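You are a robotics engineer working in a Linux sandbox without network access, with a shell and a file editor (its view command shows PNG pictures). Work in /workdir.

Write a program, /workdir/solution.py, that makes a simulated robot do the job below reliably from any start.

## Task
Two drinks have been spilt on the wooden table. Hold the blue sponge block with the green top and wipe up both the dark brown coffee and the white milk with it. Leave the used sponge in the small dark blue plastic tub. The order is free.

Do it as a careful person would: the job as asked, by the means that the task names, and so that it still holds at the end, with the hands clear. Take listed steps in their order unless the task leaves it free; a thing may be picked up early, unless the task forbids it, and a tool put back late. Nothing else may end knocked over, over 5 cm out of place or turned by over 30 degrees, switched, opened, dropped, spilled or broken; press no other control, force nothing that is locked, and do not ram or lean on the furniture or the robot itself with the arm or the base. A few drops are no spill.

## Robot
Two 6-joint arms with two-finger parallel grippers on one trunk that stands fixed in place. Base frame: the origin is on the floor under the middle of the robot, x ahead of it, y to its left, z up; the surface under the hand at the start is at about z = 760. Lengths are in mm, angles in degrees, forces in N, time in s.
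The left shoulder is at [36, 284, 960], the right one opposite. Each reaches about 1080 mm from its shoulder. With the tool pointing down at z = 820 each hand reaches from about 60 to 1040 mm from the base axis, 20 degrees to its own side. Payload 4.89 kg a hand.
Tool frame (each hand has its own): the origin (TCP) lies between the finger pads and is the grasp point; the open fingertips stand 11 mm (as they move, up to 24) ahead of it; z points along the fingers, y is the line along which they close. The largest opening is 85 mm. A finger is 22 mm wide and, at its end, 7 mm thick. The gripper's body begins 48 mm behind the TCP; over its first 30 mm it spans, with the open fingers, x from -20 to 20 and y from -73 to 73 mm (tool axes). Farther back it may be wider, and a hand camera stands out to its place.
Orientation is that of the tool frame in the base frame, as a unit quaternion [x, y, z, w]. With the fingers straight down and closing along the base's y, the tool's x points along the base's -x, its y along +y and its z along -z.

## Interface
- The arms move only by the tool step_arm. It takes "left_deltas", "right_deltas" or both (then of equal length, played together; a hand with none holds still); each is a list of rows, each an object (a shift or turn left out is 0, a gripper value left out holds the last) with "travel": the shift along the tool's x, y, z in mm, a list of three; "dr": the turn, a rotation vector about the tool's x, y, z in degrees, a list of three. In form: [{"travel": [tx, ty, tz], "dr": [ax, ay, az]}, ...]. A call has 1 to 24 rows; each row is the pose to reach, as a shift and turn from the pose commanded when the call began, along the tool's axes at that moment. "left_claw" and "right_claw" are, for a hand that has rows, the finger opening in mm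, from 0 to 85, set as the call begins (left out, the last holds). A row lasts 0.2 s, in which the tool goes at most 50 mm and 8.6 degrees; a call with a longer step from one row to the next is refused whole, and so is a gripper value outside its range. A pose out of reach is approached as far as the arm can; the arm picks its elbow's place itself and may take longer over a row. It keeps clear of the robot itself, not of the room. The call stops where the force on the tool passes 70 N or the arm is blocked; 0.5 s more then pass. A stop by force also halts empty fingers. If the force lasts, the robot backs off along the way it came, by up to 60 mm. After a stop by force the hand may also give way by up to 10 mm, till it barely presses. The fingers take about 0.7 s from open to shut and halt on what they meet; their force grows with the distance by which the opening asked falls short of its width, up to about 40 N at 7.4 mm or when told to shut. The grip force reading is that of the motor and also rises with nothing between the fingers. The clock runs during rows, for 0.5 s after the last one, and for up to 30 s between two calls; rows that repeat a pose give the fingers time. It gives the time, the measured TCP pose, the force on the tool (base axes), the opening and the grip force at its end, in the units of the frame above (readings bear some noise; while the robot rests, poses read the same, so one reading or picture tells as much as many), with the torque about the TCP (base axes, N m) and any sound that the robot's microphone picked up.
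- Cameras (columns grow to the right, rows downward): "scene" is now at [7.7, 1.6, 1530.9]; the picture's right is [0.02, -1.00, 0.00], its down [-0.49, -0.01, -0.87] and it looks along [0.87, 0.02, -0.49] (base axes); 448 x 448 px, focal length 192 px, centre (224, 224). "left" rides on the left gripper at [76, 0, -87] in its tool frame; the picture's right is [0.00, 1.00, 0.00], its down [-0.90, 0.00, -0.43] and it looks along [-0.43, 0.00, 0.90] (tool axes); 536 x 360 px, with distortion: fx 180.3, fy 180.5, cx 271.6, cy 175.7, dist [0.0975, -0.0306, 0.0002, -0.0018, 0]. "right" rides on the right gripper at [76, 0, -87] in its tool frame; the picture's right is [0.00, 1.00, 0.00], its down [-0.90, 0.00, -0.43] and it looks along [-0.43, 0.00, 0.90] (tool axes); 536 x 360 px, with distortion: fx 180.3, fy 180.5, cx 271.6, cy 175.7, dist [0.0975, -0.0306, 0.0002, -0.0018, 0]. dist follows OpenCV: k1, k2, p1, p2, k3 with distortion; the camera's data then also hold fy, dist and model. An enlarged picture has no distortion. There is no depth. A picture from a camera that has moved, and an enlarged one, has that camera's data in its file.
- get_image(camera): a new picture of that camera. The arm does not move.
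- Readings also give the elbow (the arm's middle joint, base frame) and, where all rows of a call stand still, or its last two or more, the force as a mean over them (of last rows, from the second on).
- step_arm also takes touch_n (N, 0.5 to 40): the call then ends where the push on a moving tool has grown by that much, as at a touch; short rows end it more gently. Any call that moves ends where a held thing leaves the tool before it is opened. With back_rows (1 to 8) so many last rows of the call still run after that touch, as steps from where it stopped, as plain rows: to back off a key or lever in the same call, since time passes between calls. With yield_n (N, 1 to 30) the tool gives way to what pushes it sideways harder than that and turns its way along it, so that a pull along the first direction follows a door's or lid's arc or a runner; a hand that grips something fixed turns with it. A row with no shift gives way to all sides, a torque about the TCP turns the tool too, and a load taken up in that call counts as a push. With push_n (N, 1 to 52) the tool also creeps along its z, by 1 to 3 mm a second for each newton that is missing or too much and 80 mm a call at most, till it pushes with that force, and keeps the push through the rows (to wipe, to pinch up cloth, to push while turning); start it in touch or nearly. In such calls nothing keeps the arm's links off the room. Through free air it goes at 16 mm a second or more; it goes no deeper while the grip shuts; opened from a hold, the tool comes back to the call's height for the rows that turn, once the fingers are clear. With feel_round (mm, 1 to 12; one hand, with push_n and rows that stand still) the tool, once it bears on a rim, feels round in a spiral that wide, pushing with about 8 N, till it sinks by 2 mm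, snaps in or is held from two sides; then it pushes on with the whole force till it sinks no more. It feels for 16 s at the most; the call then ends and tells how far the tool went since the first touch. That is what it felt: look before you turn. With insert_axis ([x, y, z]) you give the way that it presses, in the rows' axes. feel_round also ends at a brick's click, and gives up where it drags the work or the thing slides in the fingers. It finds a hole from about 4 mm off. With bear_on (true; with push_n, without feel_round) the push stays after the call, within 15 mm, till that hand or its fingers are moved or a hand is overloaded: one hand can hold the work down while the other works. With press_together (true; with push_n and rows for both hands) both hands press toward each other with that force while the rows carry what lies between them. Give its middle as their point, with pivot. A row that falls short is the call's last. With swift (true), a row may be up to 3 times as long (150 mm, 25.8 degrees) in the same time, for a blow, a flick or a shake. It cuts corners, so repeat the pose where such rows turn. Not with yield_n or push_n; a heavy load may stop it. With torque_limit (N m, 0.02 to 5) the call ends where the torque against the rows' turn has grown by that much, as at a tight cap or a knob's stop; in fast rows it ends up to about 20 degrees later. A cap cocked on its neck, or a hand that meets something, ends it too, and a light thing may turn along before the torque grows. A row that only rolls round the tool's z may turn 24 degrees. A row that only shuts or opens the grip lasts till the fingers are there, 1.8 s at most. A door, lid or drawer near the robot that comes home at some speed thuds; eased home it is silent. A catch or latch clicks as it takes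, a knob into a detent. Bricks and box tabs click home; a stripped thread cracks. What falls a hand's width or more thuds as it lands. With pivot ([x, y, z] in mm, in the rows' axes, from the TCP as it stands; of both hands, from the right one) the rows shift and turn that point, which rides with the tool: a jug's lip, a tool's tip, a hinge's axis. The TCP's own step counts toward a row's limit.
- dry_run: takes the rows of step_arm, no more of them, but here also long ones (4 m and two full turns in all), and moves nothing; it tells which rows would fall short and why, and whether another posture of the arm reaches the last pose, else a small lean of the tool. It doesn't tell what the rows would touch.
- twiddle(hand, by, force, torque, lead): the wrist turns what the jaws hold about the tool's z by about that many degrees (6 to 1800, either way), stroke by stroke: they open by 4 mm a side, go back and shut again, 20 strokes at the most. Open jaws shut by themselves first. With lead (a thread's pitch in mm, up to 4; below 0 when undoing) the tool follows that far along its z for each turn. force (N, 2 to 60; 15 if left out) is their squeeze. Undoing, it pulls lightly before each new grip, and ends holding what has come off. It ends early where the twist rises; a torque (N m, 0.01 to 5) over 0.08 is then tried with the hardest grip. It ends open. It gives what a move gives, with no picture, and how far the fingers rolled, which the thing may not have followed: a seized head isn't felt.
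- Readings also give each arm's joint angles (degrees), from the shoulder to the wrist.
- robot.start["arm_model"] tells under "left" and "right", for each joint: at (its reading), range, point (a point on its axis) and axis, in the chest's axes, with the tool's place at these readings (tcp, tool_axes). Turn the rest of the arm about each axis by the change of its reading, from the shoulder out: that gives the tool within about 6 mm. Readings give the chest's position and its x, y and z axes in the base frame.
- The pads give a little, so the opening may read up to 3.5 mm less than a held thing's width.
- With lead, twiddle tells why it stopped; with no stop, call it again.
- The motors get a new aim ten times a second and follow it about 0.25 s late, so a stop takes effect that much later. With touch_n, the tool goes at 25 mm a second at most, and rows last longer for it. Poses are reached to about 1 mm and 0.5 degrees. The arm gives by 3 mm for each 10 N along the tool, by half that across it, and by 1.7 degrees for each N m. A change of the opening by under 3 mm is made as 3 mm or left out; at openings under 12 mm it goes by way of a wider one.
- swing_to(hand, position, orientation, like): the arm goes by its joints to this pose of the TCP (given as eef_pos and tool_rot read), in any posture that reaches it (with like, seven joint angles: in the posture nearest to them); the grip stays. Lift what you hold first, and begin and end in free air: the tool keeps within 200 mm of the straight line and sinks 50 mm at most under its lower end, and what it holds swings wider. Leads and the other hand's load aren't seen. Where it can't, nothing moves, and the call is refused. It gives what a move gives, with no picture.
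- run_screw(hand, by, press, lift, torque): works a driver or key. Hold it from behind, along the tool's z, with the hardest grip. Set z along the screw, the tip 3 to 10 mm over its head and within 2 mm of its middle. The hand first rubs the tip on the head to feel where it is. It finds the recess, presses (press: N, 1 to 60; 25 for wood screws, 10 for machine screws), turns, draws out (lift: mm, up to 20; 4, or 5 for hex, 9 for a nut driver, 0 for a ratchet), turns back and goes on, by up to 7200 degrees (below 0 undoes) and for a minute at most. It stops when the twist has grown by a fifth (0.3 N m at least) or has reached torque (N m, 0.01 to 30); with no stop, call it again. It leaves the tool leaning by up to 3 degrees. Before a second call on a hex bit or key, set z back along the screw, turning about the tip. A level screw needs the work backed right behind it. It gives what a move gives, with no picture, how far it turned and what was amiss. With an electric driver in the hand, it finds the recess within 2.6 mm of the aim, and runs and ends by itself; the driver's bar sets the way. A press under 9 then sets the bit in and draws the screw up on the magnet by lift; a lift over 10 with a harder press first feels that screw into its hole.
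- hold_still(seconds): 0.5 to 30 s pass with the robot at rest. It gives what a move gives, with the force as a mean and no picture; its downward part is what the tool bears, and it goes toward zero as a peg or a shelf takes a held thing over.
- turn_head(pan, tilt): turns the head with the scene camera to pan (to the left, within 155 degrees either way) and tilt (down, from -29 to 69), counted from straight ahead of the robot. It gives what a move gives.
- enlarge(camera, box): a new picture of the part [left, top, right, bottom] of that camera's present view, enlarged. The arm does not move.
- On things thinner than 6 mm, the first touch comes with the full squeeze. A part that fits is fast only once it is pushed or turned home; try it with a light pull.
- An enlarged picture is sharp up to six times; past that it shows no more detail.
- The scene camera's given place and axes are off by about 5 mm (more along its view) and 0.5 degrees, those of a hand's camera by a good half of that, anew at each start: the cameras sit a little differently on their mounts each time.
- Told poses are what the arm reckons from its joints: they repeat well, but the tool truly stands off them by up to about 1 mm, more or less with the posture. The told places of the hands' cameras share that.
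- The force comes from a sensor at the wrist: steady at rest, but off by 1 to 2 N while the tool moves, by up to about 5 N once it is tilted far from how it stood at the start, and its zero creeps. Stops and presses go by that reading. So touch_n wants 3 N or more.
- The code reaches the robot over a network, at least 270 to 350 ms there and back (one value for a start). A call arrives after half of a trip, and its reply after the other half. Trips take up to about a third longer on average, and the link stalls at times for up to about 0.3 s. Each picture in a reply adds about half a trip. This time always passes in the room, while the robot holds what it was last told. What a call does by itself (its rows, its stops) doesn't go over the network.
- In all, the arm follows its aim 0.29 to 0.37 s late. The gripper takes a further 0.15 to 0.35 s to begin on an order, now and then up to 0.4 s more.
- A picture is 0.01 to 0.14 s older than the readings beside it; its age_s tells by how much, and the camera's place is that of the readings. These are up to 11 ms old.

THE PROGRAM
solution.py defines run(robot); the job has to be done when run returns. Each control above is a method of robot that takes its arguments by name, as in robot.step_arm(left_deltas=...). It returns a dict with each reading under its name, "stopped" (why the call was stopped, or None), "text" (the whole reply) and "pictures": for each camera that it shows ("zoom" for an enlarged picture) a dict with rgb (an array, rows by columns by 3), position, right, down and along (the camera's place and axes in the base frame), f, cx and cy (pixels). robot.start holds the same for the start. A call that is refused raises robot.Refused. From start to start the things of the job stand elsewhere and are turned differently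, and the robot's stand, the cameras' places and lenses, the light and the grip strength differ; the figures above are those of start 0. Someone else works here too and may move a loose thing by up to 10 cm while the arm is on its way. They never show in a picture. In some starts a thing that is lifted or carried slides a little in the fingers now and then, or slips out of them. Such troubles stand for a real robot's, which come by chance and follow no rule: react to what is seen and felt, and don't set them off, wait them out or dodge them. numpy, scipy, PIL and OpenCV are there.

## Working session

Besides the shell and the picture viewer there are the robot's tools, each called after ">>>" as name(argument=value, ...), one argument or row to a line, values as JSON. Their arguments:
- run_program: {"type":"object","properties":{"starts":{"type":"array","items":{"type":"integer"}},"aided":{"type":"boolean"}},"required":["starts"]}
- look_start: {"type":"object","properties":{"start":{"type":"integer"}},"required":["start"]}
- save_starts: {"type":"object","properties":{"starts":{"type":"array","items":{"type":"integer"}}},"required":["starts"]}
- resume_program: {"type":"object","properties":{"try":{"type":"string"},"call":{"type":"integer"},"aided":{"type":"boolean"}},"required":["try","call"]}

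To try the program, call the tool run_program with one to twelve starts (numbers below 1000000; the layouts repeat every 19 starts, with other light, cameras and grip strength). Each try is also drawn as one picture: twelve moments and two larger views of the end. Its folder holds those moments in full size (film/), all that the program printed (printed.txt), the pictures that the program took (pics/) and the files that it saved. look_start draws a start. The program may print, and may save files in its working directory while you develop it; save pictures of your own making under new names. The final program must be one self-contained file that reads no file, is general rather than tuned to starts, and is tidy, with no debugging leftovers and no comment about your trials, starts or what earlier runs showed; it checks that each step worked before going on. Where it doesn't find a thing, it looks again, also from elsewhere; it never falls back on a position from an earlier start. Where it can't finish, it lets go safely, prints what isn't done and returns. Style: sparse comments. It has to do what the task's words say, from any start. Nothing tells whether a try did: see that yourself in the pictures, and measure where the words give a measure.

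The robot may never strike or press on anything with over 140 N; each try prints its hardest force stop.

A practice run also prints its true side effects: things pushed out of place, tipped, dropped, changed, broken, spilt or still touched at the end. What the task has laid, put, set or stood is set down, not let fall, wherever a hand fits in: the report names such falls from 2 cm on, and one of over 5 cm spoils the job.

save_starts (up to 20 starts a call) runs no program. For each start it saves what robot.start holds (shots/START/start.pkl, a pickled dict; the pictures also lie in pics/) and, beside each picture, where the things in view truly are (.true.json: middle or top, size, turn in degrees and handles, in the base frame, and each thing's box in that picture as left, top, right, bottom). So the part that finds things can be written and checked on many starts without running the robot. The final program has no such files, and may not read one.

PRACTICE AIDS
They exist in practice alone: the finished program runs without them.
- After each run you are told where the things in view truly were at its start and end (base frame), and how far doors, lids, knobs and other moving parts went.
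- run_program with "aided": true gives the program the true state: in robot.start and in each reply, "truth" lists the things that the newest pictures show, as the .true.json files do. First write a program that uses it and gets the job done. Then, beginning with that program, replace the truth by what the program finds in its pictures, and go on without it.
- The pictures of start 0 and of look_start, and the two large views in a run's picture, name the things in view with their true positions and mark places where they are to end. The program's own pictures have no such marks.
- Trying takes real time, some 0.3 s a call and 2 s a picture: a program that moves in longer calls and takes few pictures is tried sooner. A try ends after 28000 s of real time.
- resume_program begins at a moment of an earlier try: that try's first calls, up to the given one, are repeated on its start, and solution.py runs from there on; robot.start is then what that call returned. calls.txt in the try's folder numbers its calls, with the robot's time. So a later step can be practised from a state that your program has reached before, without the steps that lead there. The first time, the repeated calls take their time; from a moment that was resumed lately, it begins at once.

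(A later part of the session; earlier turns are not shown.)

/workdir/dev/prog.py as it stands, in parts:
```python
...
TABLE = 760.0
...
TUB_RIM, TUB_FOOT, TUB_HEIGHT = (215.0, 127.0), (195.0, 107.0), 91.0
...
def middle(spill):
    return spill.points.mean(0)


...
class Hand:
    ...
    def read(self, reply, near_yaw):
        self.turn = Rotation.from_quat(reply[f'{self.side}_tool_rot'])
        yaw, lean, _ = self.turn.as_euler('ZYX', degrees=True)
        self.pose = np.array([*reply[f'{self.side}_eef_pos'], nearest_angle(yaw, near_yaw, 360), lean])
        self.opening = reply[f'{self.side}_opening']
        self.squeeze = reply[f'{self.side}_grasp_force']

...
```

```bash
cd /workdir/dev; wc prog.py harness.py; cat prog.py | sed -n 1,330p
```

```text
  790  3740 33840 prog.py
   46   292  2517 harness.py
  836  4032 36357 total
"""Wipe up the coffee and the milk with the sponge, then leave the sponge in the tub."""
from collections import namedtuple
from contextlib import suppress
from itertools import product, takewhile

import cv2
import numpy as np
from scipy.ndimage import binary_fill_holes
from scipy.spatial.transform import Rotation

TABLE = 760.0
AREA = (300, 1200, -750, 750)
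WHOLE_TABLE = ((720, 0), 600)
SPONGE, SCOURER, SQUEEZED_LENGTH = (90.0, 60.0, 32.0), 7.0, 98.0
TUB_RIM, TUB_FOOT, TUB_HEIGHT = (215.0, 127.0), (195.0, 107.0), 91.0
DRINKS = ('coffee', 'milk')
GREEN, BLUE = 0, 1
PIXEL = 2.0

CLEAR = TABLE + TUB_HEIGHT + 65
OPEN, SQUEEZE = 85.0, 0.62
PUSH = 7.0
LEANS = (0, 10, 18, 24, 30, 36)
ROUNDS = ((18, 7), (25, 2), (25, 3), (30, 3), (35, 3), (35, 3))  # margin, passes
TRIES = 10

# Corners of the held sponge, the open knuckles, the camera and its plug, in the tool frame.
HAND_OUTLINE = np.array([(x, side * y, z) for side in (1, -1) for x, y, z in
                         [(45, 30, 20), (-45, 30, 20), (20, 73, -48), (-20, 73, -78), (90, 25, -95), (-60, 20, -90)]])

Shape = namedtuple('Shape', 'parts size')
Thing = namedtuple('Thing', 'xy yaw shape match')
Spill = namedtuple('Spill', 'drink points contrast')


class Mishap(Exception):
    """A step went wrong; setting the sponge down and starting afresh may mend it."""


# ---------------------------------------------------------------- shapes

def heading(yaw):
    return np.array([np.cos(np.radians(yaw)), np.sin(np.radians(yaw))])


def nearest_angle(angle, to, period):
    return angle + period * round((to - angle) / period)


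def placed(points, xy, yaw):
    out = np.array(points, float)
    out[:, :2] = out[:, :1] * heading(yaw) + out[:, 1:2] * heading(yaw + 90) + xy
    return out + [0, 0, TABLE]


def corners(thing):
    return np.vstack([placed(points, thing.xy, thing.yaw) for _, points in thing.shape.parts])


def middle(spill):
    return spill.points.mean(0)


def shifted(old, new):
    """How far the ends of a thing have moved between two sightings."""
    turn = np.radians(nearest_angle(new.yaw, old.yaw, 180) - old.yaw)
    return np.linalg.norm(new.xy - old.xy) + abs(turn) * old.shape.size[0] / 2


def rounded(size, radius, z):
    points = []
    for k, signs in enumerate([(1, 1), (-1, 1), (-1, -1), (1, -1)]):
        corner = (np.array(size[:2]) / 2 - radius) * signs
        points += [[*(corner + radius * heading(90 * k + a)), z] for a in (0, 30, 60, 90)]
    return np.array(points)


def sponge_shape(angles):
    """The sponge resting on one of its faces, its longer level side along x."""
    turn = Rotation.from_euler('xyz', angles, degrees=True)
    size = np.abs(turn.apply(SPONGE))
    top = SPONGE[2] / 2
    layers = [(GREEN, top - SCOURER, top - 1), (BLUE, 1 - top, top - SCOURER)]
    return Shape([(colour, turn.apply(np.vstack([rounded(SPONGE, 8, z) for z in zs])) + [0, 0, size[2] / 2])
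                  for colour, *zs in layers], size)


SPONGE_SHAPES = [sponge_shape(a) for a in ([0, 0, 0], [180, 0, 0], [90, 0, 0], [0, 90, 90])]
TUB_MOUTH = rounded(TUB_RIM, 16, TUB_HEIGHT)
TUB_SHAPE = Shape([(BLUE, np.vstack([rounded(TUB_FOOT, 14, 1), TUB_MOUTH]))], np.array([*TUB_RIM, TUB_HEIGHT]))


# ---------------------------------------------------------------- seeing

def disc(radius):
    return cv2.getStructuringElement(cv2.MORPH_ELLIPSE, (2 * int(radius) + 1,) * 2)


def opened(mask, radius):
    return cv2.morphologyEx(mask.astype(np.uint8), cv2.MORPH_OPEN, disc(radius))


def distance_to(mask):
    return cv2.distanceTransform((mask == 0).astype(np.uint8), cv2.DIST_L2, 5)


def grown(mask, radius):
    return distance_to(mask) <= radius


def ring(mask):
    return grown(mask, 10) & ~grown(mask, 3)


def blobs(mask, least):
    count, labels, stats, _ = cv2.connectedComponentsWithStats(mask.astype(np.uint8))
    return [labels == k for k in range(1, count) if stats[k, cv2.CC_STAT_AREA] >= least]


def slope(image):
    return np.hypot(*np.gradient(image))


class Colours:
    """Log colour ratios of a picture; they hardly change with exposure or shade."""

    def __init__(self, rgb):
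        self.log = np.log(cv2.GaussianBlur(rgb.astype(np.float32), (0, 0), 0.9) + 6)
        self.red = self.log[..., 0] - self.log[..., 1]
        self.yellow = self.log[..., 1] - self.log[..., 2]
        self.light = self.log.mean(-1)
        self.wood = (self.red > 0.17) & (self.yellow > 0.12)
        self.wood_light = np.median(self.light[self.wood]) if self.wood.any() else 4.0
        self.green = (self.red < -0.1) & (self.yellow > 0.1)
        self.blue = (self.red + self.yellow < -0.2) & (self.yellow < 0)
        self.black = (self.light < self.wood_light) & (self.red < 0.14) & ~self.green & ~self.blue

    def hull(self, pixels):
        outline = cv2.convexHull(np.round(pixels).astype(np.int32))
        return cv2.fillConvexPoly(np.zeros(self.red.shape, np.uint8), outline, 1) > 0


class View(Colours):
    def __init__(self, picture, shift=(0, 0)):
        self.eye = np.array(picture['position'], float) + [*shift, 0]
        self.focal = picture['f']
        lens = np.array([[picture['f'], 0, picture['cx'] - 0.5],
                         [0, picture.get('fy', picture['f']), picture['cy'] - 0.5], [0, 0, 1]])
        self.matrix = lens @ np.array([picture['right'], picture['down'], picture['along']], float)
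        self.rgb = np.ascontiguousarray(picture['rgb'])
        if picture.get('dist') is not None:
            self.rgb = cv2.undistort(self.rgb, lens, np.array(picture['dist'], float))
        super().__init__(self.rgb)

    def project(self, points):
        p = (np.asarray(points, float) - self.eye) @ self.matrix.T
        return p[..., :2] / np.maximum(p[..., 2:], 10)

    def locate(self, mask, z):
        ray = np.linalg.solve(self.matrix, [columns.mean(), rows.mean(), 1])
        return (self.eye + ray * (z - self.eye[2]) / min(ray[2], -1e-3))[:2]

    def pixels_per_mm(self, xy):
        return self.focal / np.linalg.norm(np.r_[xy, TABLE] - self.eye)


class TopView(Colours):
    """The table's plane seen from straight above; rows run along x, columns along y."""

    def __init__(self, view, area=AREA):
        self.eye = view.eye
        x, y = np.meshgrid(np.arange(*area[:2], PIXEL), np.arange(*area[2:], PIXEL), indexing='ij')
        self.xy = np.stack([x, y], -1)
        uv = view.project(np.stack([x, y, np.full(x.shape, TABLE)], -1)).astype(np.float32)
        super().__init__(cv2.remap(view.rgb, uv[..., 0], uv[..., 1], cv2.INTER_LINEAR))

    def cells(self, points):
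        cells = np.round((points[..., :2] - self.xy[0, 0]) / PIXEL).astype(int)
        return np.clip(cells, 0, np.array(self.red.shape) - 1)

    def at(self, image, points):
        return image[tuple(self.cells(points).T)]

    def mask(self, points):
        return self.hull(self.cells(points)[:, ::-1])

    def silhouette(self, thing):
        rays = corners(thing) - self.eye
        return self.mask(self.eye + rays * (TABLE - self.eye[2]) / rays[:, 2:])


def in_area(xy):
    return AREA[0] < xy[0] < AREA[1] and AREA[2] < xy[1] < AREA[3]


def agreement(view, weights, shape, pose):
    """Summed weights under the shape's coloured silhouette, and the most they could be."""
    parts = [(colour, placed(points, pose[:2], pose[2])) for colour, points in shape.parts]
    parts.sort(key=lambda part: -np.linalg.norm(part[1].mean(0) - view.eye))
    outlines = [view.project(points) for _, points in parts]
    pixels, size = np.vstack(outlines), view.red.shape[::-1]
    low = np.clip(np.floor(pixels.min(0)), 0, size).astype(int)
    high = np.clip(np.ceil(pixels.max(0)) + 1, 0, size).astype(int)
    if np.any(high <= low):
        return 0.0, 0.0
    canvas = np.zeros((high - low)[::-1], np.uint8)
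    for (colour, _), outline in zip(parts, outlines):
        hull = cv2.convexHull(np.round((outline - low) * 16).astype(np.int32))
        cv2.fillConvexPoly(canvas, hull, colour + 1, shift=4)
    under = np.concatenate([weights[colour][low[1]:high[1], low[0]:high[0]][canvas == colour + 1]
                            for colour, _ in parts])
    return float(under.sum()), float(np.abs(under).sum())


def fit(view, weights, shape, blob):
    """Place the shape over the blob; its match is 1 where it explains all of it and no more."""
    def score(pose):
        return agreement(view, weights, shape, pose)[0]

    def refine(pose):
        best = score(pose)
        for step in (16, 8, 4, 2, 1, 0.5):
            while True:
                trials = [pose + sign * step * axis for axis in np.eye(3) for sign in (1, -1)]
                scores = [score(trial) for trial in trials]
                if max(scores) <= best:
                    break
                best, pose = max(scores), trials[int(np.argmax(scores))]
        return pose

    xy = view.locate(blob, TABLE + 0.6 * shape.size[2])
    pose = max((refine(np.r_[xy, yaw]) for yaw in range(0, 360, 45)), key=score)
    total, most = agreement(view, weights, shape, pose)
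    return Thing(pose[:2], pose[2] % 180, shape, total / max(most, blob.sum()))


def best_match(things, least):
    return max((thing for thing in things if thing.match > least), key=lambda thing: thing.match, default=None)


def find_sponge(view):
    blue = view.blue & (view.light > view.wood_light - 0.4)
    rest = np.where(view.black, 0.0, -1.0)
    weights = {GREEN: np.where(view.green, 1.0, np.where(view.blue, -0.3, rest)),
               BLUE: np.where(view.blue, 1.0, np.where(view.green, -0.3, rest))}
    found = []
    for green in blobs(view.green, 15):
        xy = view.locate(green, TABLE + SPONGE[2])
        scale = view.pixels_per_mm(xy)
        if not in_area(xy) or not 150 < green.sum() / scale ** 2 < 30000:
            continue
        near = grown(green, 3) | blue & grown(green, 70 * scale)
        blob = next(b for b in blobs(near, 1) if (b & green).any()) & (blue | view.green)
        usual = fit(view, weights, SPONGE_SHAPES[0], blob)
        found.append(usual._replace(match=usual.match + 0.05))
        if usual.match < 0.8:
            found += [fit(view, weights, shape, blob) for shape in SPONGE_SHAPES[1:]]
    return best_match(found, 0.45)


def find_tub(view):
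    navy = view.blue & (view.light < view.wood_light + 0.25)
    weights = {BLUE: np.where(navy, 1.0, np.where(view.black | view.blue | view.green, 0.0, -1.0))}
    found = []
    for blob in blobs(cv2.morphologyEx(opened(navy, 1), cv2.MORPH_CLOSE, disc(3)), 150):
        xy = view.locate(blob, TABLE + TUB_HEIGHT / 2)
        if in_area(xy) and blob.sum() / view.pixels_per_mm(xy) ** 2 > 8000:
            found.append(fit(view, weights, TUB_SHAPE, blob))
    return best_match(found, 0.6)


def shows_sponge_in_tub(view):
    """Whether the sponge's green is seen through the tub's mouth, and not beside it."""
    tub = find_tub(view)
    if tub is None:
        return False
    scale = view.pixels_per_mm(tub.xy)
    mouth = view.hull(view.project(placed(TUB_MOUTH, tub.xy, tub.yaw)))
    return any(green.sum() > 150 * scale ** 2 and grown(mouth, 12 * scale)[green].mean() > 0.95
               for green in blobs(opened(view.green, 1), 10))


def wetness(top, drink):
    return 2 * top.red if drink == 'coffee' else top.log[..., 2]


def looks_spilt(top, drink, patch, squareness):
    around = ring(patch)
    contrast = np.median(top.light[patch]) - np.median(top.light[around])
    red = np.median(top.red[patch])
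    if drink == 'coffee':
        return contrast < -0.2 and red > np.median(top.red[top.wood]) + 0.15 and (top.red[around] > 0).mean() > 0.75
    # Paper is white too, but it has straight sides.
    return contrast > 0.3 and abs(red) < 0.2 and squareness < 0.85 and (top.red[around] > red + 0.05).mean() > 0.75


def find_spill(view, drink):
    """The sharpest-edged patch of the drink's colour that lies on the wood."""
    top = TopView(view)
    if not top.wood.any():
        return None
    value = wetness(top, drink)
    edge = slope(value)
    levels = np.arange(0.1, 0.7, 0.1) if drink == 'coffee' else np.arange(0.7, 2.2, 0.2)
    best, spill = 0.05, None
    for level in np.median(value[top.wood]) + levels:
        for contour in cv2.findContours(opened(value > level, 2), cv2.RETR_EXTERNAL, cv2.CHAIN_APPROX_NONE)[0]:
            area, sides = cv2.contourArea(contour), cv2.minAreaRect(contour)[1]
            sharpness = np.percentile(edge[contour[:, 0, 1], contour[:, 0, 0]], 30)
            if not 600 < area * PIXEL ** 2 < 40000 or min(sides) * PIXEL < 25 or sharpness <= best:
                continue
            patch = cv2.drawContours(np.zeros(value.shape, np.uint8), [contour], -1, 1, -1) > 0
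            if looks_spilt(top, drink, patch, area / np.prod(sides)):
                contrast = np.median(value[patch]) - np.median(value[ring(patch)])
                best, spill = sharpness, Spill(drink, top.xy[patch], contrast)
    return spill


def looks_dry(top, earlier, spill):
    """Whether none of the drink's colour is left, and the last round of wiping changed nothing."""
    inside = top.mask(spill.points)
    near = grown(inside, 10)
    value = wetness(top, spill.drink)
    wet = opened(value > np.median(value[ring(near)]) + 0.45 * spill.contrast, 1) > 0
    change = cv2.GaussianBlur(top.log - earlier.log, (0, 0), 2.5)
    change -= np.median(change[ring(inside)], 0)
    return not wet[near].any() and np.abs(change[near]).max() < 0.05 and np.abs(change[inside].mean(0)).max() < 0.005
```

```bash
cd /workdir/dev; cat prog.py | sed -n 331,900p; cat harness.py
```

```text
def find_clutter(top):
    """Mask of all that is not bare table; sheen lacks the wood's colour too, but has no edges."""
    edges = np.maximum.reduce([slope(top.red), slope(top.yellow), slope(top.light) / 3]) > 0.045
    return opened(binary_fill_holes(~top.wood & grown(edges, 2)), 1) + opened(top.red < 0.05, 25) > 0


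# ---------------------------------------------------------------- moving
# A pose is (x, y, z, yaw, lean): yaw points to the hand camera's side, and lean dips that side.

def orientation(pose):
    return Rotation.from_euler('ZYX', [pose[3], pose[4], 180], degrees=True)


def at_height(pose, z):
    return np.array([*pose[:2], z, *pose[3:]])


def over(xy, z, yaw, lean):
    """The pose that has the middle of a held sponge at xy."""
    return np.array([*(xy + 16 * np.sin(np.radians(lean)) * heading(yaw)), z, yaw, lean])


def in_steps(poses, pace):
    steps = []
    for start, end in zip(poses, poses[1:]):
        count = max(1, np.linalg.norm((end - start)[:3]) / pace, np.linalg.norm((end - start)[3:]) / 7)
        steps += list(np.linspace(start, end, int(np.ceil(count - 1e-6)) + 1)[1:])
    return steps


class Chain:
    """An arm's joints, to tell in advance which poses it reaches."""
    ELBOW = 2

    def __init__(self, start, side):
        model = start['arm_model'][side]
        chest, origin = np.array(start['chest axes']).T, np.array(start['chest position'])
        real = np.linalg.norm(model['axis'], axis=1) > 0.5
        self.rest, self.range = np.array(model['at'])[real], np.array(model['range'])[real]
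        self.points = np.array(model['point'])[real] @ chest.T + origin
        self.axes = np.array(model['axis'])[real] @ chest.T
        self.tcp = chest @ model['tcp'] + origin
        self.tool = chest @ np.array(model['tool_axes']).T
        self.yaw = np.degrees(np.arctan2(self.tool[1, 0], self.tool[0, 0])) % 360

    def forward(self, angles):
        turns = Rotation.from_rotvec(self.axes * np.radians(angles - self.rest)[:, None]).as_matrix()
        turned, shift, points, axes = np.eye(3), np.zeros(3), [], []
        for turn, point, axis in zip(turns, self.points, self.axes):
            points.append(turned @ point + shift)
            axes.append(turned @ axis)
            shift, turned = shift + turned @ (point - turn @ point), turned @ turn
        return turned @ self.tcp + shift, turned @ self.tool, np.array(points), np.array(axes)

    def slack(self, pose):
        """How many degrees the joints keep from their limits at the pose; below 0 out of reach."""
        goal = orientation(pose).as_matrix()
        angles = self.rest.copy()
        angles[-1] += (pose[3] - self.yaw) * self.axes[-1, 2]
        for _ in range(40):
            tcp, tool, points, axes = self.forward(angles)
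            error = np.r_[(pose[:3] - tcp) / 300, Rotation.from_matrix(goal @ tool.T).as_rotvec()]
            if np.abs(error).max() < 1e-3:
                return np.minimum(angles - self.range[:, 0], self.range[:, 1] - angles).min()
            jacobian = np.vstack([np.cross(axes, tcp - points).T / 300, axes.T])
            step = np.degrees(np.linalg.solve(jacobian.T @ jacobian + 1e-4 * np.eye(6), jacobian.T @ error))
            angles += step * min(1, 20 / np.abs(step).max())
            angles[self.ELBOW] = max(angles[self.ELBOW], self.range[self.ELBOW, 0])
        return -1


class Hand:
    def __init__(self, robot, side):
        self.robot, self.side = robot, side
        self.outward = 1 if side == 'left' else -1
        self.home = np.array([430, 520 * self.outward, TABLE + 300, 180, 0])
        self.chain = Chain(robot.start, side)
        self.loaded = False
        self.read(robot.start, self.chain.yaw)

    def read(self, reply, near_yaw):
        self.turn = Rotation.from_quat(reply[f'{self.side}_tool_rot'])
        yaw, lean, _ = self.turn.as_euler('ZYX', degrees=True)
        self.pose = np.array([*reply[f'{self.side}_eef_pos'], nearest_angle(yaw, near_yaw, 360), lean])
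        self.opening = reply[f'{self.side}_opening']
        self.squeeze = reply[f'{self.side}_grasp_force']

    def slack(self, pose):
        return self.chain.slack(at_height(pose, max(pose[2], CLEAR)))

    def reaches(self, pose):
        return self.slack(pose) > 6

    def send(self, rows, near_yaw, **options):
        reply = self.robot.step_arm(**{f'{self.side}_deltas': rows}, **options)
        self.read(reply, near_yaw)
        if self.loaded and self.squeeze < 1.5:
            self.loaded = False
            raise Mishap('the sponge slipped out of the fingers')
        return reply['stopped']

    def move(self, *poses, pace=45, **options):
        """Go through the poses in straight lines; True if a touch that was asked for ended it."""
        while poses:
            steps = in_steps([self.pose, *poses], pace)
            steps, poses = steps[:24], steps[24:]
            if 'push_n' in options:
                steps = [at_height(step, self.pose[2]) for step in steps]
            back = self.turn.inv()
            rows = [{'travel': back.apply((step - self.pose)[:3]).tolist(),
                     'dr': (back * orientation(step)).as_rotvec(degrees=True).tolist()} for step in steps]
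            stopped = self.send(rows, steps[-1][3], **options)
            if stopped and 'touch_n' in options:
                return True
            if stopped or np.linalg.norm((self.pose - steps[-1])[:3]) > 25:
                raise Mishap(stopped or f'the {self.side} arm fell short')
        return False

    def set_claw(self, opening):
        self.loaded = False
        self.send([{'travel': [0, 0, 0]}] * 3, self.pose[3], **{f'{self.side}_claw': opening})

    def fly_to(self, pose, low=CLEAR):
        self.move(at_height(self.pose, max(self.pose[2], low)), pose)

    def park(self):
        if np.abs(self.pose - self.home).max() > 8:
            self.fly_to(self.home)

    def look(self):
        return View(self.robot.get_image(camera=self.side)['pictures'][self.side])

    def look_down_on(self, xy, height):
        """A picture from above the place, or from as near to it as the arm comes."""
        for short, lean in ((35, -10), (120, 0), (200, 15), (300, 25)):
            pose = np.array([xy[0] - short, xy[1], TABLE + height, 180, lean])
            if self.reaches(pose):
                self.fly_to(pose)
                break
        return self.look()


# ---------------------------------------------------------------- the job

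class Job:
    def __init__(self, robot):
        self.robot = robot
        self.hands = [Hand(robot, 'left'), Hand(robot, 'right')]
        self.hand, self.lean, self.hang = self.hands[0], 0, 0.0
        self.head = self.overview = self.top = self.room = None
        self.sponge = self.tub = self.spills = None
        self.shift = np.zeros(2)
        self.wet = list(DRINKS)
        self.stowed = False

    def work(self):
        self.let_go()
        if self.spills is None:
            self.find_spills()
        self.overview = self.scene(*WHOLE_TABLE)
        self.tub = self.search(find_tub)
        if not self.spills and self.sponge_is_in_tub():
            self.stowed = True
            return
        self.pick_up()
        while self.spills:
            self.wipe(self.spills[0])
            del self.spills[0]
        self.put_away()
        self.park()

    def report(self):
        undone = [f'the {drink} is not wiped up' for drink in self.wet]
        if not self.stowed:
            undone.append('the sponge is not in the tub')
        print(f'Not done: {"; ".join(undone)}.' if undone else 'Both drinks are wiped up; the sponge is in the tub.')

    def park(self):
        for hand in self.hands:
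            hand.park()

    def hands_by_nearness(self, xy):
        return sorted(self.hands, key=lambda hand: -hand.outward * xy[1])

    # Looking

    def scene(self, xy, half):
        """An enlarged picture of the table within so many mm of a place."""
        centre, reach = self.head.project([*xy, TABLE]), half * self.head.pixels_per_mm(xy)
        box = np.clip([centre - reach, centre + reach], 0, self.head.red.shape[::-1]).astype(int)
        reply = self.robot.enlarge(camera='scene', box=box.ravel().tolist())
        return View(reply['pictures']['zoom'], self.shift)

    def views(self):
        yield self.overview
        for xy in product((550, 900), (0, -400, 400)):
            yield self.scene(xy, 320)
        for hand in self.hands:
            for x, y in ((550, 450), (550, 100), (950, 100), (950, 450)):
                yield hand.look_down_on((x, y * hand.outward), 320)
            hand.park()

    def search(self, find, *what):
        found = next(filter(None, (find(view, *what) for view in self.views())), None)
        self.park()
        return found

    def find_spills(self):
        self.robot.turn_head(pan=0, tilt=45)
        self.head = View(self.robot.get_image(camera='scene')['pictures']['scene'])
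        self.overview = self.scene(*WHOLE_TABLE)
        spills = list(filter(None, [self.search(find_spill, drink) for drink in DRINKS]))
        # A hand camera places them more exactly, and so tells how far the scene camera is off.
        shifts = []
        for spill in spills:
            hand = self.hands_by_nearness(sum(map(middle, spills)))[0]
            seen = find_spill(hand.look_down_on(middle(spill), 240), spill.drink)
            if seen and np.linalg.norm(middle(seen) - middle(spill)) < 40 and len(seen.points) > 0.75 * len(spill.points):
                shifts.append(middle(seen) - middle(spill))
        self.park()
        if shifts:
            self.shift = np.mean(shifts, 0)
        self.spills = [spill._replace(points=spill.points + self.shift) for spill in spills]

    def sponge_is_in_tub(self):
        if self.tub is None:
            raise Mishap('the tub is nowhere to be seen')
        if shows_sponge_in_tub(self.scene(self.tub.xy, 250)):
            return True
        if find_sponge(self.overview):
            return False
        inside = shows_sponge_in_tub(self.hands_by_nearness(self.tub.xy)[0].look_down_on(self.tub.xy, 300))
        self.park()
        return inside

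    def check_hold(self):
        """The green top must still end where it should, on the camera's side of the fingers."""
        if self.sponge.shape is not SPONGE_SHAPES[0]:
            return
        pose, view = self.hand.pose, self.hand.look()
        along = np.arange(-45.0, 90.0)
        line = [[*(pose[:2] + mm * heading(pose[3])), pose[2] - self.hang + SPONGE[2]] for mm in along]
        columns, rows = view.project(line).astype(int).T
        end = along[view.green[rows.clip(0, len(view.green) - 1), columns]].max(initial=-99)
        if abs(end - SQUEEZED_LENGTH / 2) > 13:
            raise Mishap('the sponge has slid in the fingers')

    # Planning

    def map_room(self):
        """Work out how far each place on the table is from the things that stand on it."""
        self.top = TopView(self.overview)
        clutter = find_clutter(self.top) & ~grown(self.top.silhouette(self.sponge), 14)
        for spill in self.spills:
            clutter &= ~grown(self.top.mask(spill.points), 8)
        if self.tub:
            clutter |= self.top.mask(corners(self.tub))
        self.room = PIXEL * (distance_to(clutter) - distance_to(~clutter))

    def clearance(self, poses):
        points = np.vstack([orientation(pose).apply(HAND_OUTLINE) + pose[:3] for pose in poses])
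        return self.top.at(self.room, points).min()

    def choose(self, hand, options, enough):
        """Of the lists of poses within reach, one with room to spare and little turning of the wrist."""
        def merit(poses):
            return min(self.clearance(poses), enough) - abs(poses[0][3] - hand.pose[3] + 10 * hand.outward) / 15

        ranked = sorted(options, key=merit, reverse=True)
        return next((poses for poses in ranked if all(map(hand.reaches, poses))), None)

    def grip_poses(self, hand, lean):
        z = TABLE + self.sponge.shape.size[2]
        yaws = self.sponge.yaw + np.array([-180, 0, 180, 360])
        return self.choose(hand, [[over(self.sponge.xy, z, yaw, lean)] for yaw in yaws], 20)

    def wipe_poses(self, hand, lean, spill, margin):
        """The two ends of each lane; the strokes go broadside, along the line that the fingers close on."""
        length, _, height = self.sponge.shape.size
        options = []
        for yaw in range(0, 361, 30):
            axes = np.array([heading(yaw), heading(yaw + 90)])
            spread = spill.points @ axes.T
            centre, half = (spread.max(0) + spread.min(0)) / 2, np.ptp(spread, axis=0) / 2 + margin
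            aside = max(half[0] - length / 2, 10)
            lanes = np.linspace(-aside, aside, int(np.ceil(4 * aside / length)) + 1)
            options.append([over((centre + [lane, end]) @ axes, TABLE + height, yaw, lean)
                            for lane in lanes for end in (-half[1], half[1])])
        return self.choose(hand, options, 100)

    def tub_poses(self, hand, lean):
        """The open knuckles fit into the tub only along its length."""
        z = TABLE + TUB_HEIGHT + self.sponge.shape.size[2] + 28
        yaws = self.tub.yaw + np.array([-90, 90, 270])
        return self.choose(hand, [[over(self.tub.xy + 3 * heading(yaw), z, yaw, lean)] for yaw in yaws], -1000)

    def plan(self):
        """Choose the hand, and the least lean of its grip, that gets furthest through the job."""
        def merit(option):
            lean, hand = option
            steps = [self.grip_poses(hand, lean),
                     *(self.wipe_poses(hand, lean, spill, ROUNDS[-1][0]) for spill in self.spills),
                     self.tub and self.tub_poses(hand, lean)]
            steps = list(takewhile(bool, steps))
            return len(steps), min([18] + [hand.slack(pose) for poses in steps for pose in poses])

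        self.lean, self.hand = max(product(LEANS, self.hands_by_nearness(self.sponge.xy)), key=merit)
        if not self.grip_poses(self.hand, self.lean):
            raise Mishap('the sponge is out of reach')

    def free_spot(self, near, z):
        """The nearest pose that has the sponge over bare, dry table and the hand clear of everything."""
        free = (self.room > 75) & self.top.wood
        for spill in self.spills:
            free &= ~grown(self.top.mask(spill.points), 75 / PIXEL)
        spots = self.top.xy[::10, ::10][free[::10, ::10]]
        for xy in spots[np.argsort(np.linalg.norm(spots - near, axis=1))]:
            pose = over(xy, z, self.hand.pose[3], self.lean)
            if self.clearance([pose]) > 25 and self.hand.reaches(pose):
                return pose
        return at_height(self.hand.pose, z)

    # Doing

    def carry(self, goal):
        """Keep the sponge just above the table, or above the tub's height where the way is not free."""
        hand = self.hand
        z = TABLE + self.hang + 25
        if self.clearance(np.linspace(hand.pose, goal, 15)) < 10:
            z += TUB_HEIGHT
        z = max(z, goal[2])
        way = [at_height(hand.pose, z)] if hand.pose[2] < z - 3 else []
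        hand.move(*way, at_height(goal, z), goal, pace=35)

    def pick_up(self):
        self.sponge = self.search(find_sponge)
        if self.sponge is None:
            raise Mishap('the sponge is nowhere to be seen')
        self.spills.sort(key=lambda spill: np.linalg.norm(middle(spill) - self.sponge.xy))
        self.map_room()
        self.plan()
        hand = self.hand
        if hand.opening < OPEN - 3:
            hand.set_claw(OPEN)
        grip = self.aim_grip()
        hand.set_claw(SQUEEZE * self.sponge.shape.size[1])
        if hand.squeeze < 2.5:
            raise Mishap('the fingers closed on nothing')
        hand.loaded = True
        self.hang = grip[2] + 6 - TABLE
        hand.move(at_height(grip, grip[2] + 31), pace=15)

    def aim_grip(self):
        """Come down on the sponge in stages, and follow it if it turns out to lie elsewhere."""
        hand, heights = self.hand, [100, 40, 0]
        for _ in range(10):
            poses = self.grip_poses(hand, self.lean)
            if not poses:
                break
            height = heights.pop(0)
            goal = at_height(poses[0], poses[0][2] + height)
            if height:
                hand.fly_to(goal, goal[2])
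            elif hand.move(at_height(goal, hand.pose[2]), goal, touch_n=5):
                raise Mishap('the fingers met something on their way down')
            seen = find_sponge(hand.look())
            if seen is None:
                break
            if shifted(self.sponge, seen) > 12:
                heights = [100, 40, 0]
            elif not heights:
                return goal
            self.sponge = seen
        raise Mishap('the sponge is not where it was')

    def touch_down(self, pose):
        self.carry(at_height(pose, TABLE + self.hang + 12))
        if not self.hand.move(at_height(pose, TABLE + 22), touch_n=4):
            raise Mishap('the sponge does not reach the table')
        self.hang = self.hand.pose[2] - TABLE

    def wipe(self, spill):
        hand, aside, earlier = self.hand, None, None
        for margin, passes in ROUNDS:
            ends = self.wipe_poses(hand, self.lean, spill, margin)
            if not ends:
                raise Mishap(f"the {spill.drink} is out of the {hand.side} hand's reach")
            lanes = list(zip(ends[::2], ends[1::2])) * passes
            self.check_hold()
            self.touch_down(ends[0])
            hand.move(*[end for k, lane in enumerate(lanes) for end in lane[::(-1) ** k]][1:], pace=18, push_n=PUSH)
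            if aside is None:
                aside = self.free_spot(middle(spill) + [-60, 230 * hand.outward], TABLE + self.hang + 25)
            self.carry(aside)
            top = TopView(self.scene(middle(spill), 220), (middle(spill)[:, None] + [-160, 160]).ravel())
            if earlier and looks_dry(top, earlier, spill):
                self.wet.remove(spill.drink)
                return
            earlier = top

    def aim_at_tub(self):
        """Hold the sponge over the tub, and follow the tub if it turns out to stand elsewhere."""
        hand = self.hand
        if self.tub is None:
            raise Mishap('the tub is nowhere to be seen')
        self.tub = find_tub(self.scene(self.tub.xy, 300)) or self.tub
        moved = np.inf
        for _ in range(6):
            poses = self.tub_poses(hand, self.lean)
            if not poses:
                raise Mishap(f"the tub is out of the {hand.side} hand's reach")
            self.carry(poses[0])
            if moved < 12:
                return poses[0]
            seen = find_tub(hand.look())
            if seen is None or seen.match < 0.72:
                seen = find_tub(self.scene(self.tub.xy, 300))
            if seen is None:
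                break
            moved, self.tub = shifted(self.tub, seen), seen
        raise Mishap('the tub is not where it was')

    def put_away(self):
        hand = self.hand
        self.check_hold()
        above = self.aim_at_tub()
        hand.move(at_height(above, TABLE + 24), touch_n=3)
        if hand.pose[2] > TABLE + self.hang + 20:
            raise Mishap('the sponge caught on the tub')
        hand.set_claw(OPEN - 10)
        hand.move(above, pace=25)
        if not shows_sponge_in_tub(hand.look()):
            raise Mishap('the sponge is not seen in the tub')
        self.stowed = True

    def let_go(self):
        """Set the sponge down near where it is wanted next, and take both hands away."""
        hand = self.hand
        if hand.loaded:
            wanted = middle(self.spills[0]) if self.spills else self.tub.xy if self.tub else hand.pose[:2]
            spot = self.free_spot(wanted, TABLE + self.hang + 12)
            self.carry(spot)
            hand.move(at_height(spot, TABLE + 22), touch_n=3)
        if hand.opening < OPEN - 15:
            hand.set_claw(OPEN - 10)
        self.park()


def run(robot):
    job = Job(robot)
    for _ in range(TRIES):
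        try:
            job.work()
            break
        except (Mishap, robot.Refused) as mishap:
            print(f'Starting afresh: {mishap}.')
    else:
        with suppress(Mishap, robot.Refused):
            job.let_go()
    job.report()


# ---- dev harness
_real_run = run
class _Logged:
    def __init__(s, robot):
        s.r = robot; s.start = robot.start; s.Refused = robot.Refused; s.f = open('log.txt', 'w'); s.n = 0; s.t = 0
    def say(s, *a):
        print(*a, file=s.f); s.f.flush()
    def __getattr__(s, name):
        import inspect
        def call(**kw):
            s.n += 1
            who = '<'.join([f.function for f in inspect.stack()[1:7] if f.function not in ('send', 'move', 'work', 'run', '<genexpr>', '<listcomp>', 'call')][:3])
            r = getattr(s.r, name)(**kw)
            s.t = r.get('t', s.t); s.last = r
            if name == 'step_arm':
                h = 'left' if 'left_deltas' in kw else 'right'
                o = {k: v for k, v in kw.items() if 'deltas' not in k}
                e = Rotation.from_quat(r[h+'_tool_rot']).as_euler('ZYX', degrees=True)
                s.say(s.n, r['t'], who, h[0], len(kw[h+'_deltas']), o, r[h+'_eef_pos'], np.round(e[:2]), 'F', r[h+'_wrist_force'], 'op', r[h+'_opening'], r[h+'_grasp_force'], 'el', r[h+'_joint angles'][3], (r['stopped'] or '')[:150],
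                      {k: v for k, v in r.items() if k not in s.start and 'allow' not in k and 'mean' not in k and k != 'truth'} or '')
            else:
                s.say(s.n, who, name)
            return r
        return call
def _wrap(L, name):
    f = globals()[name]
    def g(*a):
        r = f(*a)
        if isinstance(r, Thing): t = f'{np.round(r.xy,1)} yaw {r.yaw:.1f} m {r.match:.2f} size {r.shape.size.round()}'
        elif isinstance(r, Spill): t = f'{r.drink} {r.points.mean(0).round(1)} {len(r.points)*4} c {r.contrast:.2f}'
        else: t = r
        if name == 'looks_dry':
            top, earlier, spill = a; near = grown(top.mask(spill.points), 10); ch = cv2.GaussianBlur(top.log - earlier.log, (0, 0), 2.5); v = wetness(top, spill.drink); ins = top.mask(spill.points); ch -= np.median(ch[ring(ins)], 0)
            t = f'{r} change {np.abs(ch)[near].max():.3f} mean {ch[ins].mean(0).round(4)} wet {((cv2.erode(v, disc(1)) - np.median(v[ring(near)]))[near].max()/spill.contrast):.2f}'
        L.say('     ', name, t)
        return r
    globals()[name] = g
def run(robot):
    L = _Logged(robot)
    for n in ('find_sponge', 'find_tub', 'find_spill', 'looks_dry', 'shows_sponge_in_tub'): _wrap(L, n)
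    globals()['print'] = lambda *a, _p=print, **k: (_p(*a, **k), None if 'file' in k else _p('>>>', *a, file=L.f))
    if '_setup' in globals(): _setup(L)
    _real_run(L)
    L.say('END', L.t)
```

```bash
cd /workdir/dev; python3 - <<'E'
s=open('prog.py').read()
s=s.replace("""            aside = max(half[0] - length / 2, 10)
            lanes = np.linspace(-aside, aside, int(np.ceil(4 * aside / length)) + 1)
""","""            outermost = max(half[0] - length / 2, 10)
            lanes = np.linspace(-outermost, outermost, int(np.ceil(4 * outermost / length)) + 1)
""")
s=s.replace("""            if seen and np.linalg.norm(middle(seen) - middle(spill)) < 40 and len(seen.points) > 0.75 * len(spill.points):
                shifts.append(middle(seen) - middle(spill))
""","""            whole = seen and len(seen.points) > 0.75 * len(spill.points)
            if whole and np.linalg.norm(middle(seen) - middle(spill)) < 40:
                shifts.append(middle(seen) - middle(spill))
""")
s=s.replace("z = TABLE + TUB_HEIGHT + self.sponge.shape.size[2] + 28","z = TABLE + TUB_HEIGHT + max(self.sponge.shape.size[2] + 6, self.hang) + 22")
open('prog.py','w').write(s)
E
awk 'length>120' prog.py; cat prog.py harness.py > ../solution.py; python3 -c "import ast;ast.parse(open('../solution.py').read())"; ls /workdir /workdir/dev; ls /workdir/runs 2>/dev/null | tail -5
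```

```text
/workdir:
dev
m.png
m2.png
m_right.png
m_scene.png
pics
runs
shots
solution.py
start0

/workdir/dev:
base.py
data.py
feat.py
harness.py
mont.py
prog.py
stats.py
t1.py
t2.py
t3.py
t4.py
t5.py
t6.py
t7.py
t8.py
vision.py
009_start110
009_start111
009_start112
009_start113
009_start114
```

>>> run_program(
  starts=[132,133,119,115,131,118],
)

```text
start 132: the program ran to its end; ended at 239 s after 79 calls; force stops 0; side effects: none; picture: runs/010_start132/film.png
truly, at the start (base frame, mm): sponge middle [730.0, -220.0, 776.0]
truly, at the end (base frame, mm): sponge middle [1001.0, 101.0, 779.0]; small plastic tub top [998.0, 100.0, 763.0], turned -90.0 degrees; wet wipe pack middle [684.0, 688.0, 785.0], turned -40.0 degrees; travel wipe sachet middle [703.0, 738.0, 815.0], turned -78.0 degrees
truly, parts that move: kitchen scale tare button slides from 0 (shut) to 2 (open) mm: -0 at the start, -0 to -0 on the way, -0 at the end
Both drinks are wiped up; the sponge is in the tub.

start 133: the program ran to its end; ended at 215 s after 81 calls; force stops 0; side effects: none; picture: runs/010_start133/film.png
truly, at the start (base frame, mm): sponge middle [730.0, -170.0, 776.0]; kitchen scale tare button middle [904.0, -305.0, 779.0], slid to -0.0 (shut 0.0, open 2.0)
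truly, at the end (base frame, mm): sponge middle [1002.0, 152.0, 779.0]; small plastic tub top [1000.0, 150.0, 763.0], turned -90.0 degrees; wet wipe pack middle [684.0, 738.0, 785.0], turned -40.0 degrees
truly, parts that move: kitchen scale tare button slides from 0 (shut) to 2 (open) mm: -0 at the start, -0 to -0 on the way, -0 at the end
Both drinks are wiped up; the sponge is in the tub.

start 119: the program ran to its end; ended at 226 s after 81 calls; force stops 0; side effects: none; picture: runs/010_start119/film.png
truly, at the start (base frame, mm): sponge middle [730.0, -70.0, 776.0]
truly, at the end (base frame, mm): sponge middle [999.0, 251.0, 779.0]; small plastic tub top [1000.0, 250.0, 763.0], turned -90.0 degrees
truly, parts that move: kitchen scale tare button slides from 0 (shut) to 2 (open) mm: -0 at the start, -0 to -0 on the way, -0 at the end
Both drinks are wiped up; the sponge is in the tub.

start 115: the program ran to its end; ended at 221 s after 81 calls; force stops 0; side effects: none; picture: runs/010_start115/film.png
truly, at the start (base frame, mm): sponge middle [680.0, -270.0, 776.0]; small plastic tub middle [950.0, 50.0, 805.0], turned -90.0 degrees; kitchen scale tare button middle [854.0, -405.0, 779.0], slid to -0.0 (shut 0.0, open 2.0)
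truly, at the end (base frame, mm): sponge middle [950.0, 48.0, 779.0]; small plastic tub top [950.0, 50.0, 763.0], turned -90.0 degrees; wet wipe pack middle [634.0, 638.0, 785.0], turned -40.0 degrees; travel wipe sachet middle [653.0, 688.0, 815.0], turned -78.0 degrees; wet wipe pack middle [714.0, 709.0, 785.0], turned -37.0 degrees; travel wipe sachet middle [583.0, 816.0, 766.0], turned -126.0 degrees
truly, parts that move: kitchen scale tare button slides from 0 (shut) to 2 (open) mm: -0 at the start, -0 to -0 on the way, -0 at the end
Both drinks are wiped up; the sponge is in the tub.

start 131: the program ran to its end; ended at 217 s after 80 calls; force stops 0; side effects: none; picture: runs/010_start131/film.png
truly, at the start (base frame, mm): sponge middle [530.0, -170.0, 776.0]; kitchen scale tare button middle [704.0, -305.0, 779.0], slid to -0.0 (shut 0.0, open 2.0); kitchen scale middle [790.0, -250.0, 769.0], turned -90.0 degrees; packing card middle [650.0, -460.0, 760.0], turned -86.0 degrees
truly, at the end (base frame, mm): sponge middle [801.0, 148.0, 779.0]; small plastic tub top [800.0, 150.0, 763.0], turned -90.0 degrees; rubber stamp middle [590.0, -650.0, 799.0], turned -80.0 degrees; wet wipe pack middle [484.0, 738.0, 785.0], turned -40.0 degrees; travel wipe sachet middle [503.0, 788.0, 815.0], turned -78.0 degrees; packing card middle [650.0, -460.0, 760.0], turned -86.0 degrees; wet wipe pack middle [652.0, 759.0, 836.0], turned -7.0 degrees; wet wipe pack middle [564.0, 809.0, 785.0], turned -37.0 degrees
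truly, parts that move: kitchen scale tare button slides from 0 (shut) to 2 (open) mm: -0 at the start, -0 to -0 on the way, -0 at the end
Both drinks are wiped up; the sponge is in the tub.

start 118: the program ran to its end; ended at 221 s after 81 calls; force stops 0; side effects: none; picture: runs/010_start118/film.png
truly, at the start (base frame, mm): sponge middle [680.0, -170.0, 776.0]; kitchen scale tare button middle [854.0, -305.0, 779.0], slid to -0.0 (shut 0.0, open 2.0); packing card middle [800.0, -460.0, 760.0], turned -86.0 degrees; kitchen scale middle [940.0, -250.0, 769.0], turned -90.0 degrees; small plastic tub middle [950.0, 150.0, 805.0], turned -90.0 degrees; rubber stamp middle [740.0, -650.0, 799.0], turned -80.0 degrees
truly, at the end (base frame, mm): sponge middle [952.0, 151.0, 779.0]; small plastic tub top [950.0, 150.0, 763.0], turned -90.0 degrees; wet wipe pack middle [634.0, 738.0, 785.0], turned -40.0 degrees; travel wipe sachet middle [653.0, 788.0, 815.0], turned -78.0 degrees; rubber stamp middle [740.0, -650.0, 799.0], turned -80.0 degrees
truly, parts that move: kitchen scale tare button slides from 0 (shut) to 2 (open) mm: -0 at the start, -0 to -0 on the way, -0 at the end
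Both drinks are wiped up; the sponge is in the tub.
```

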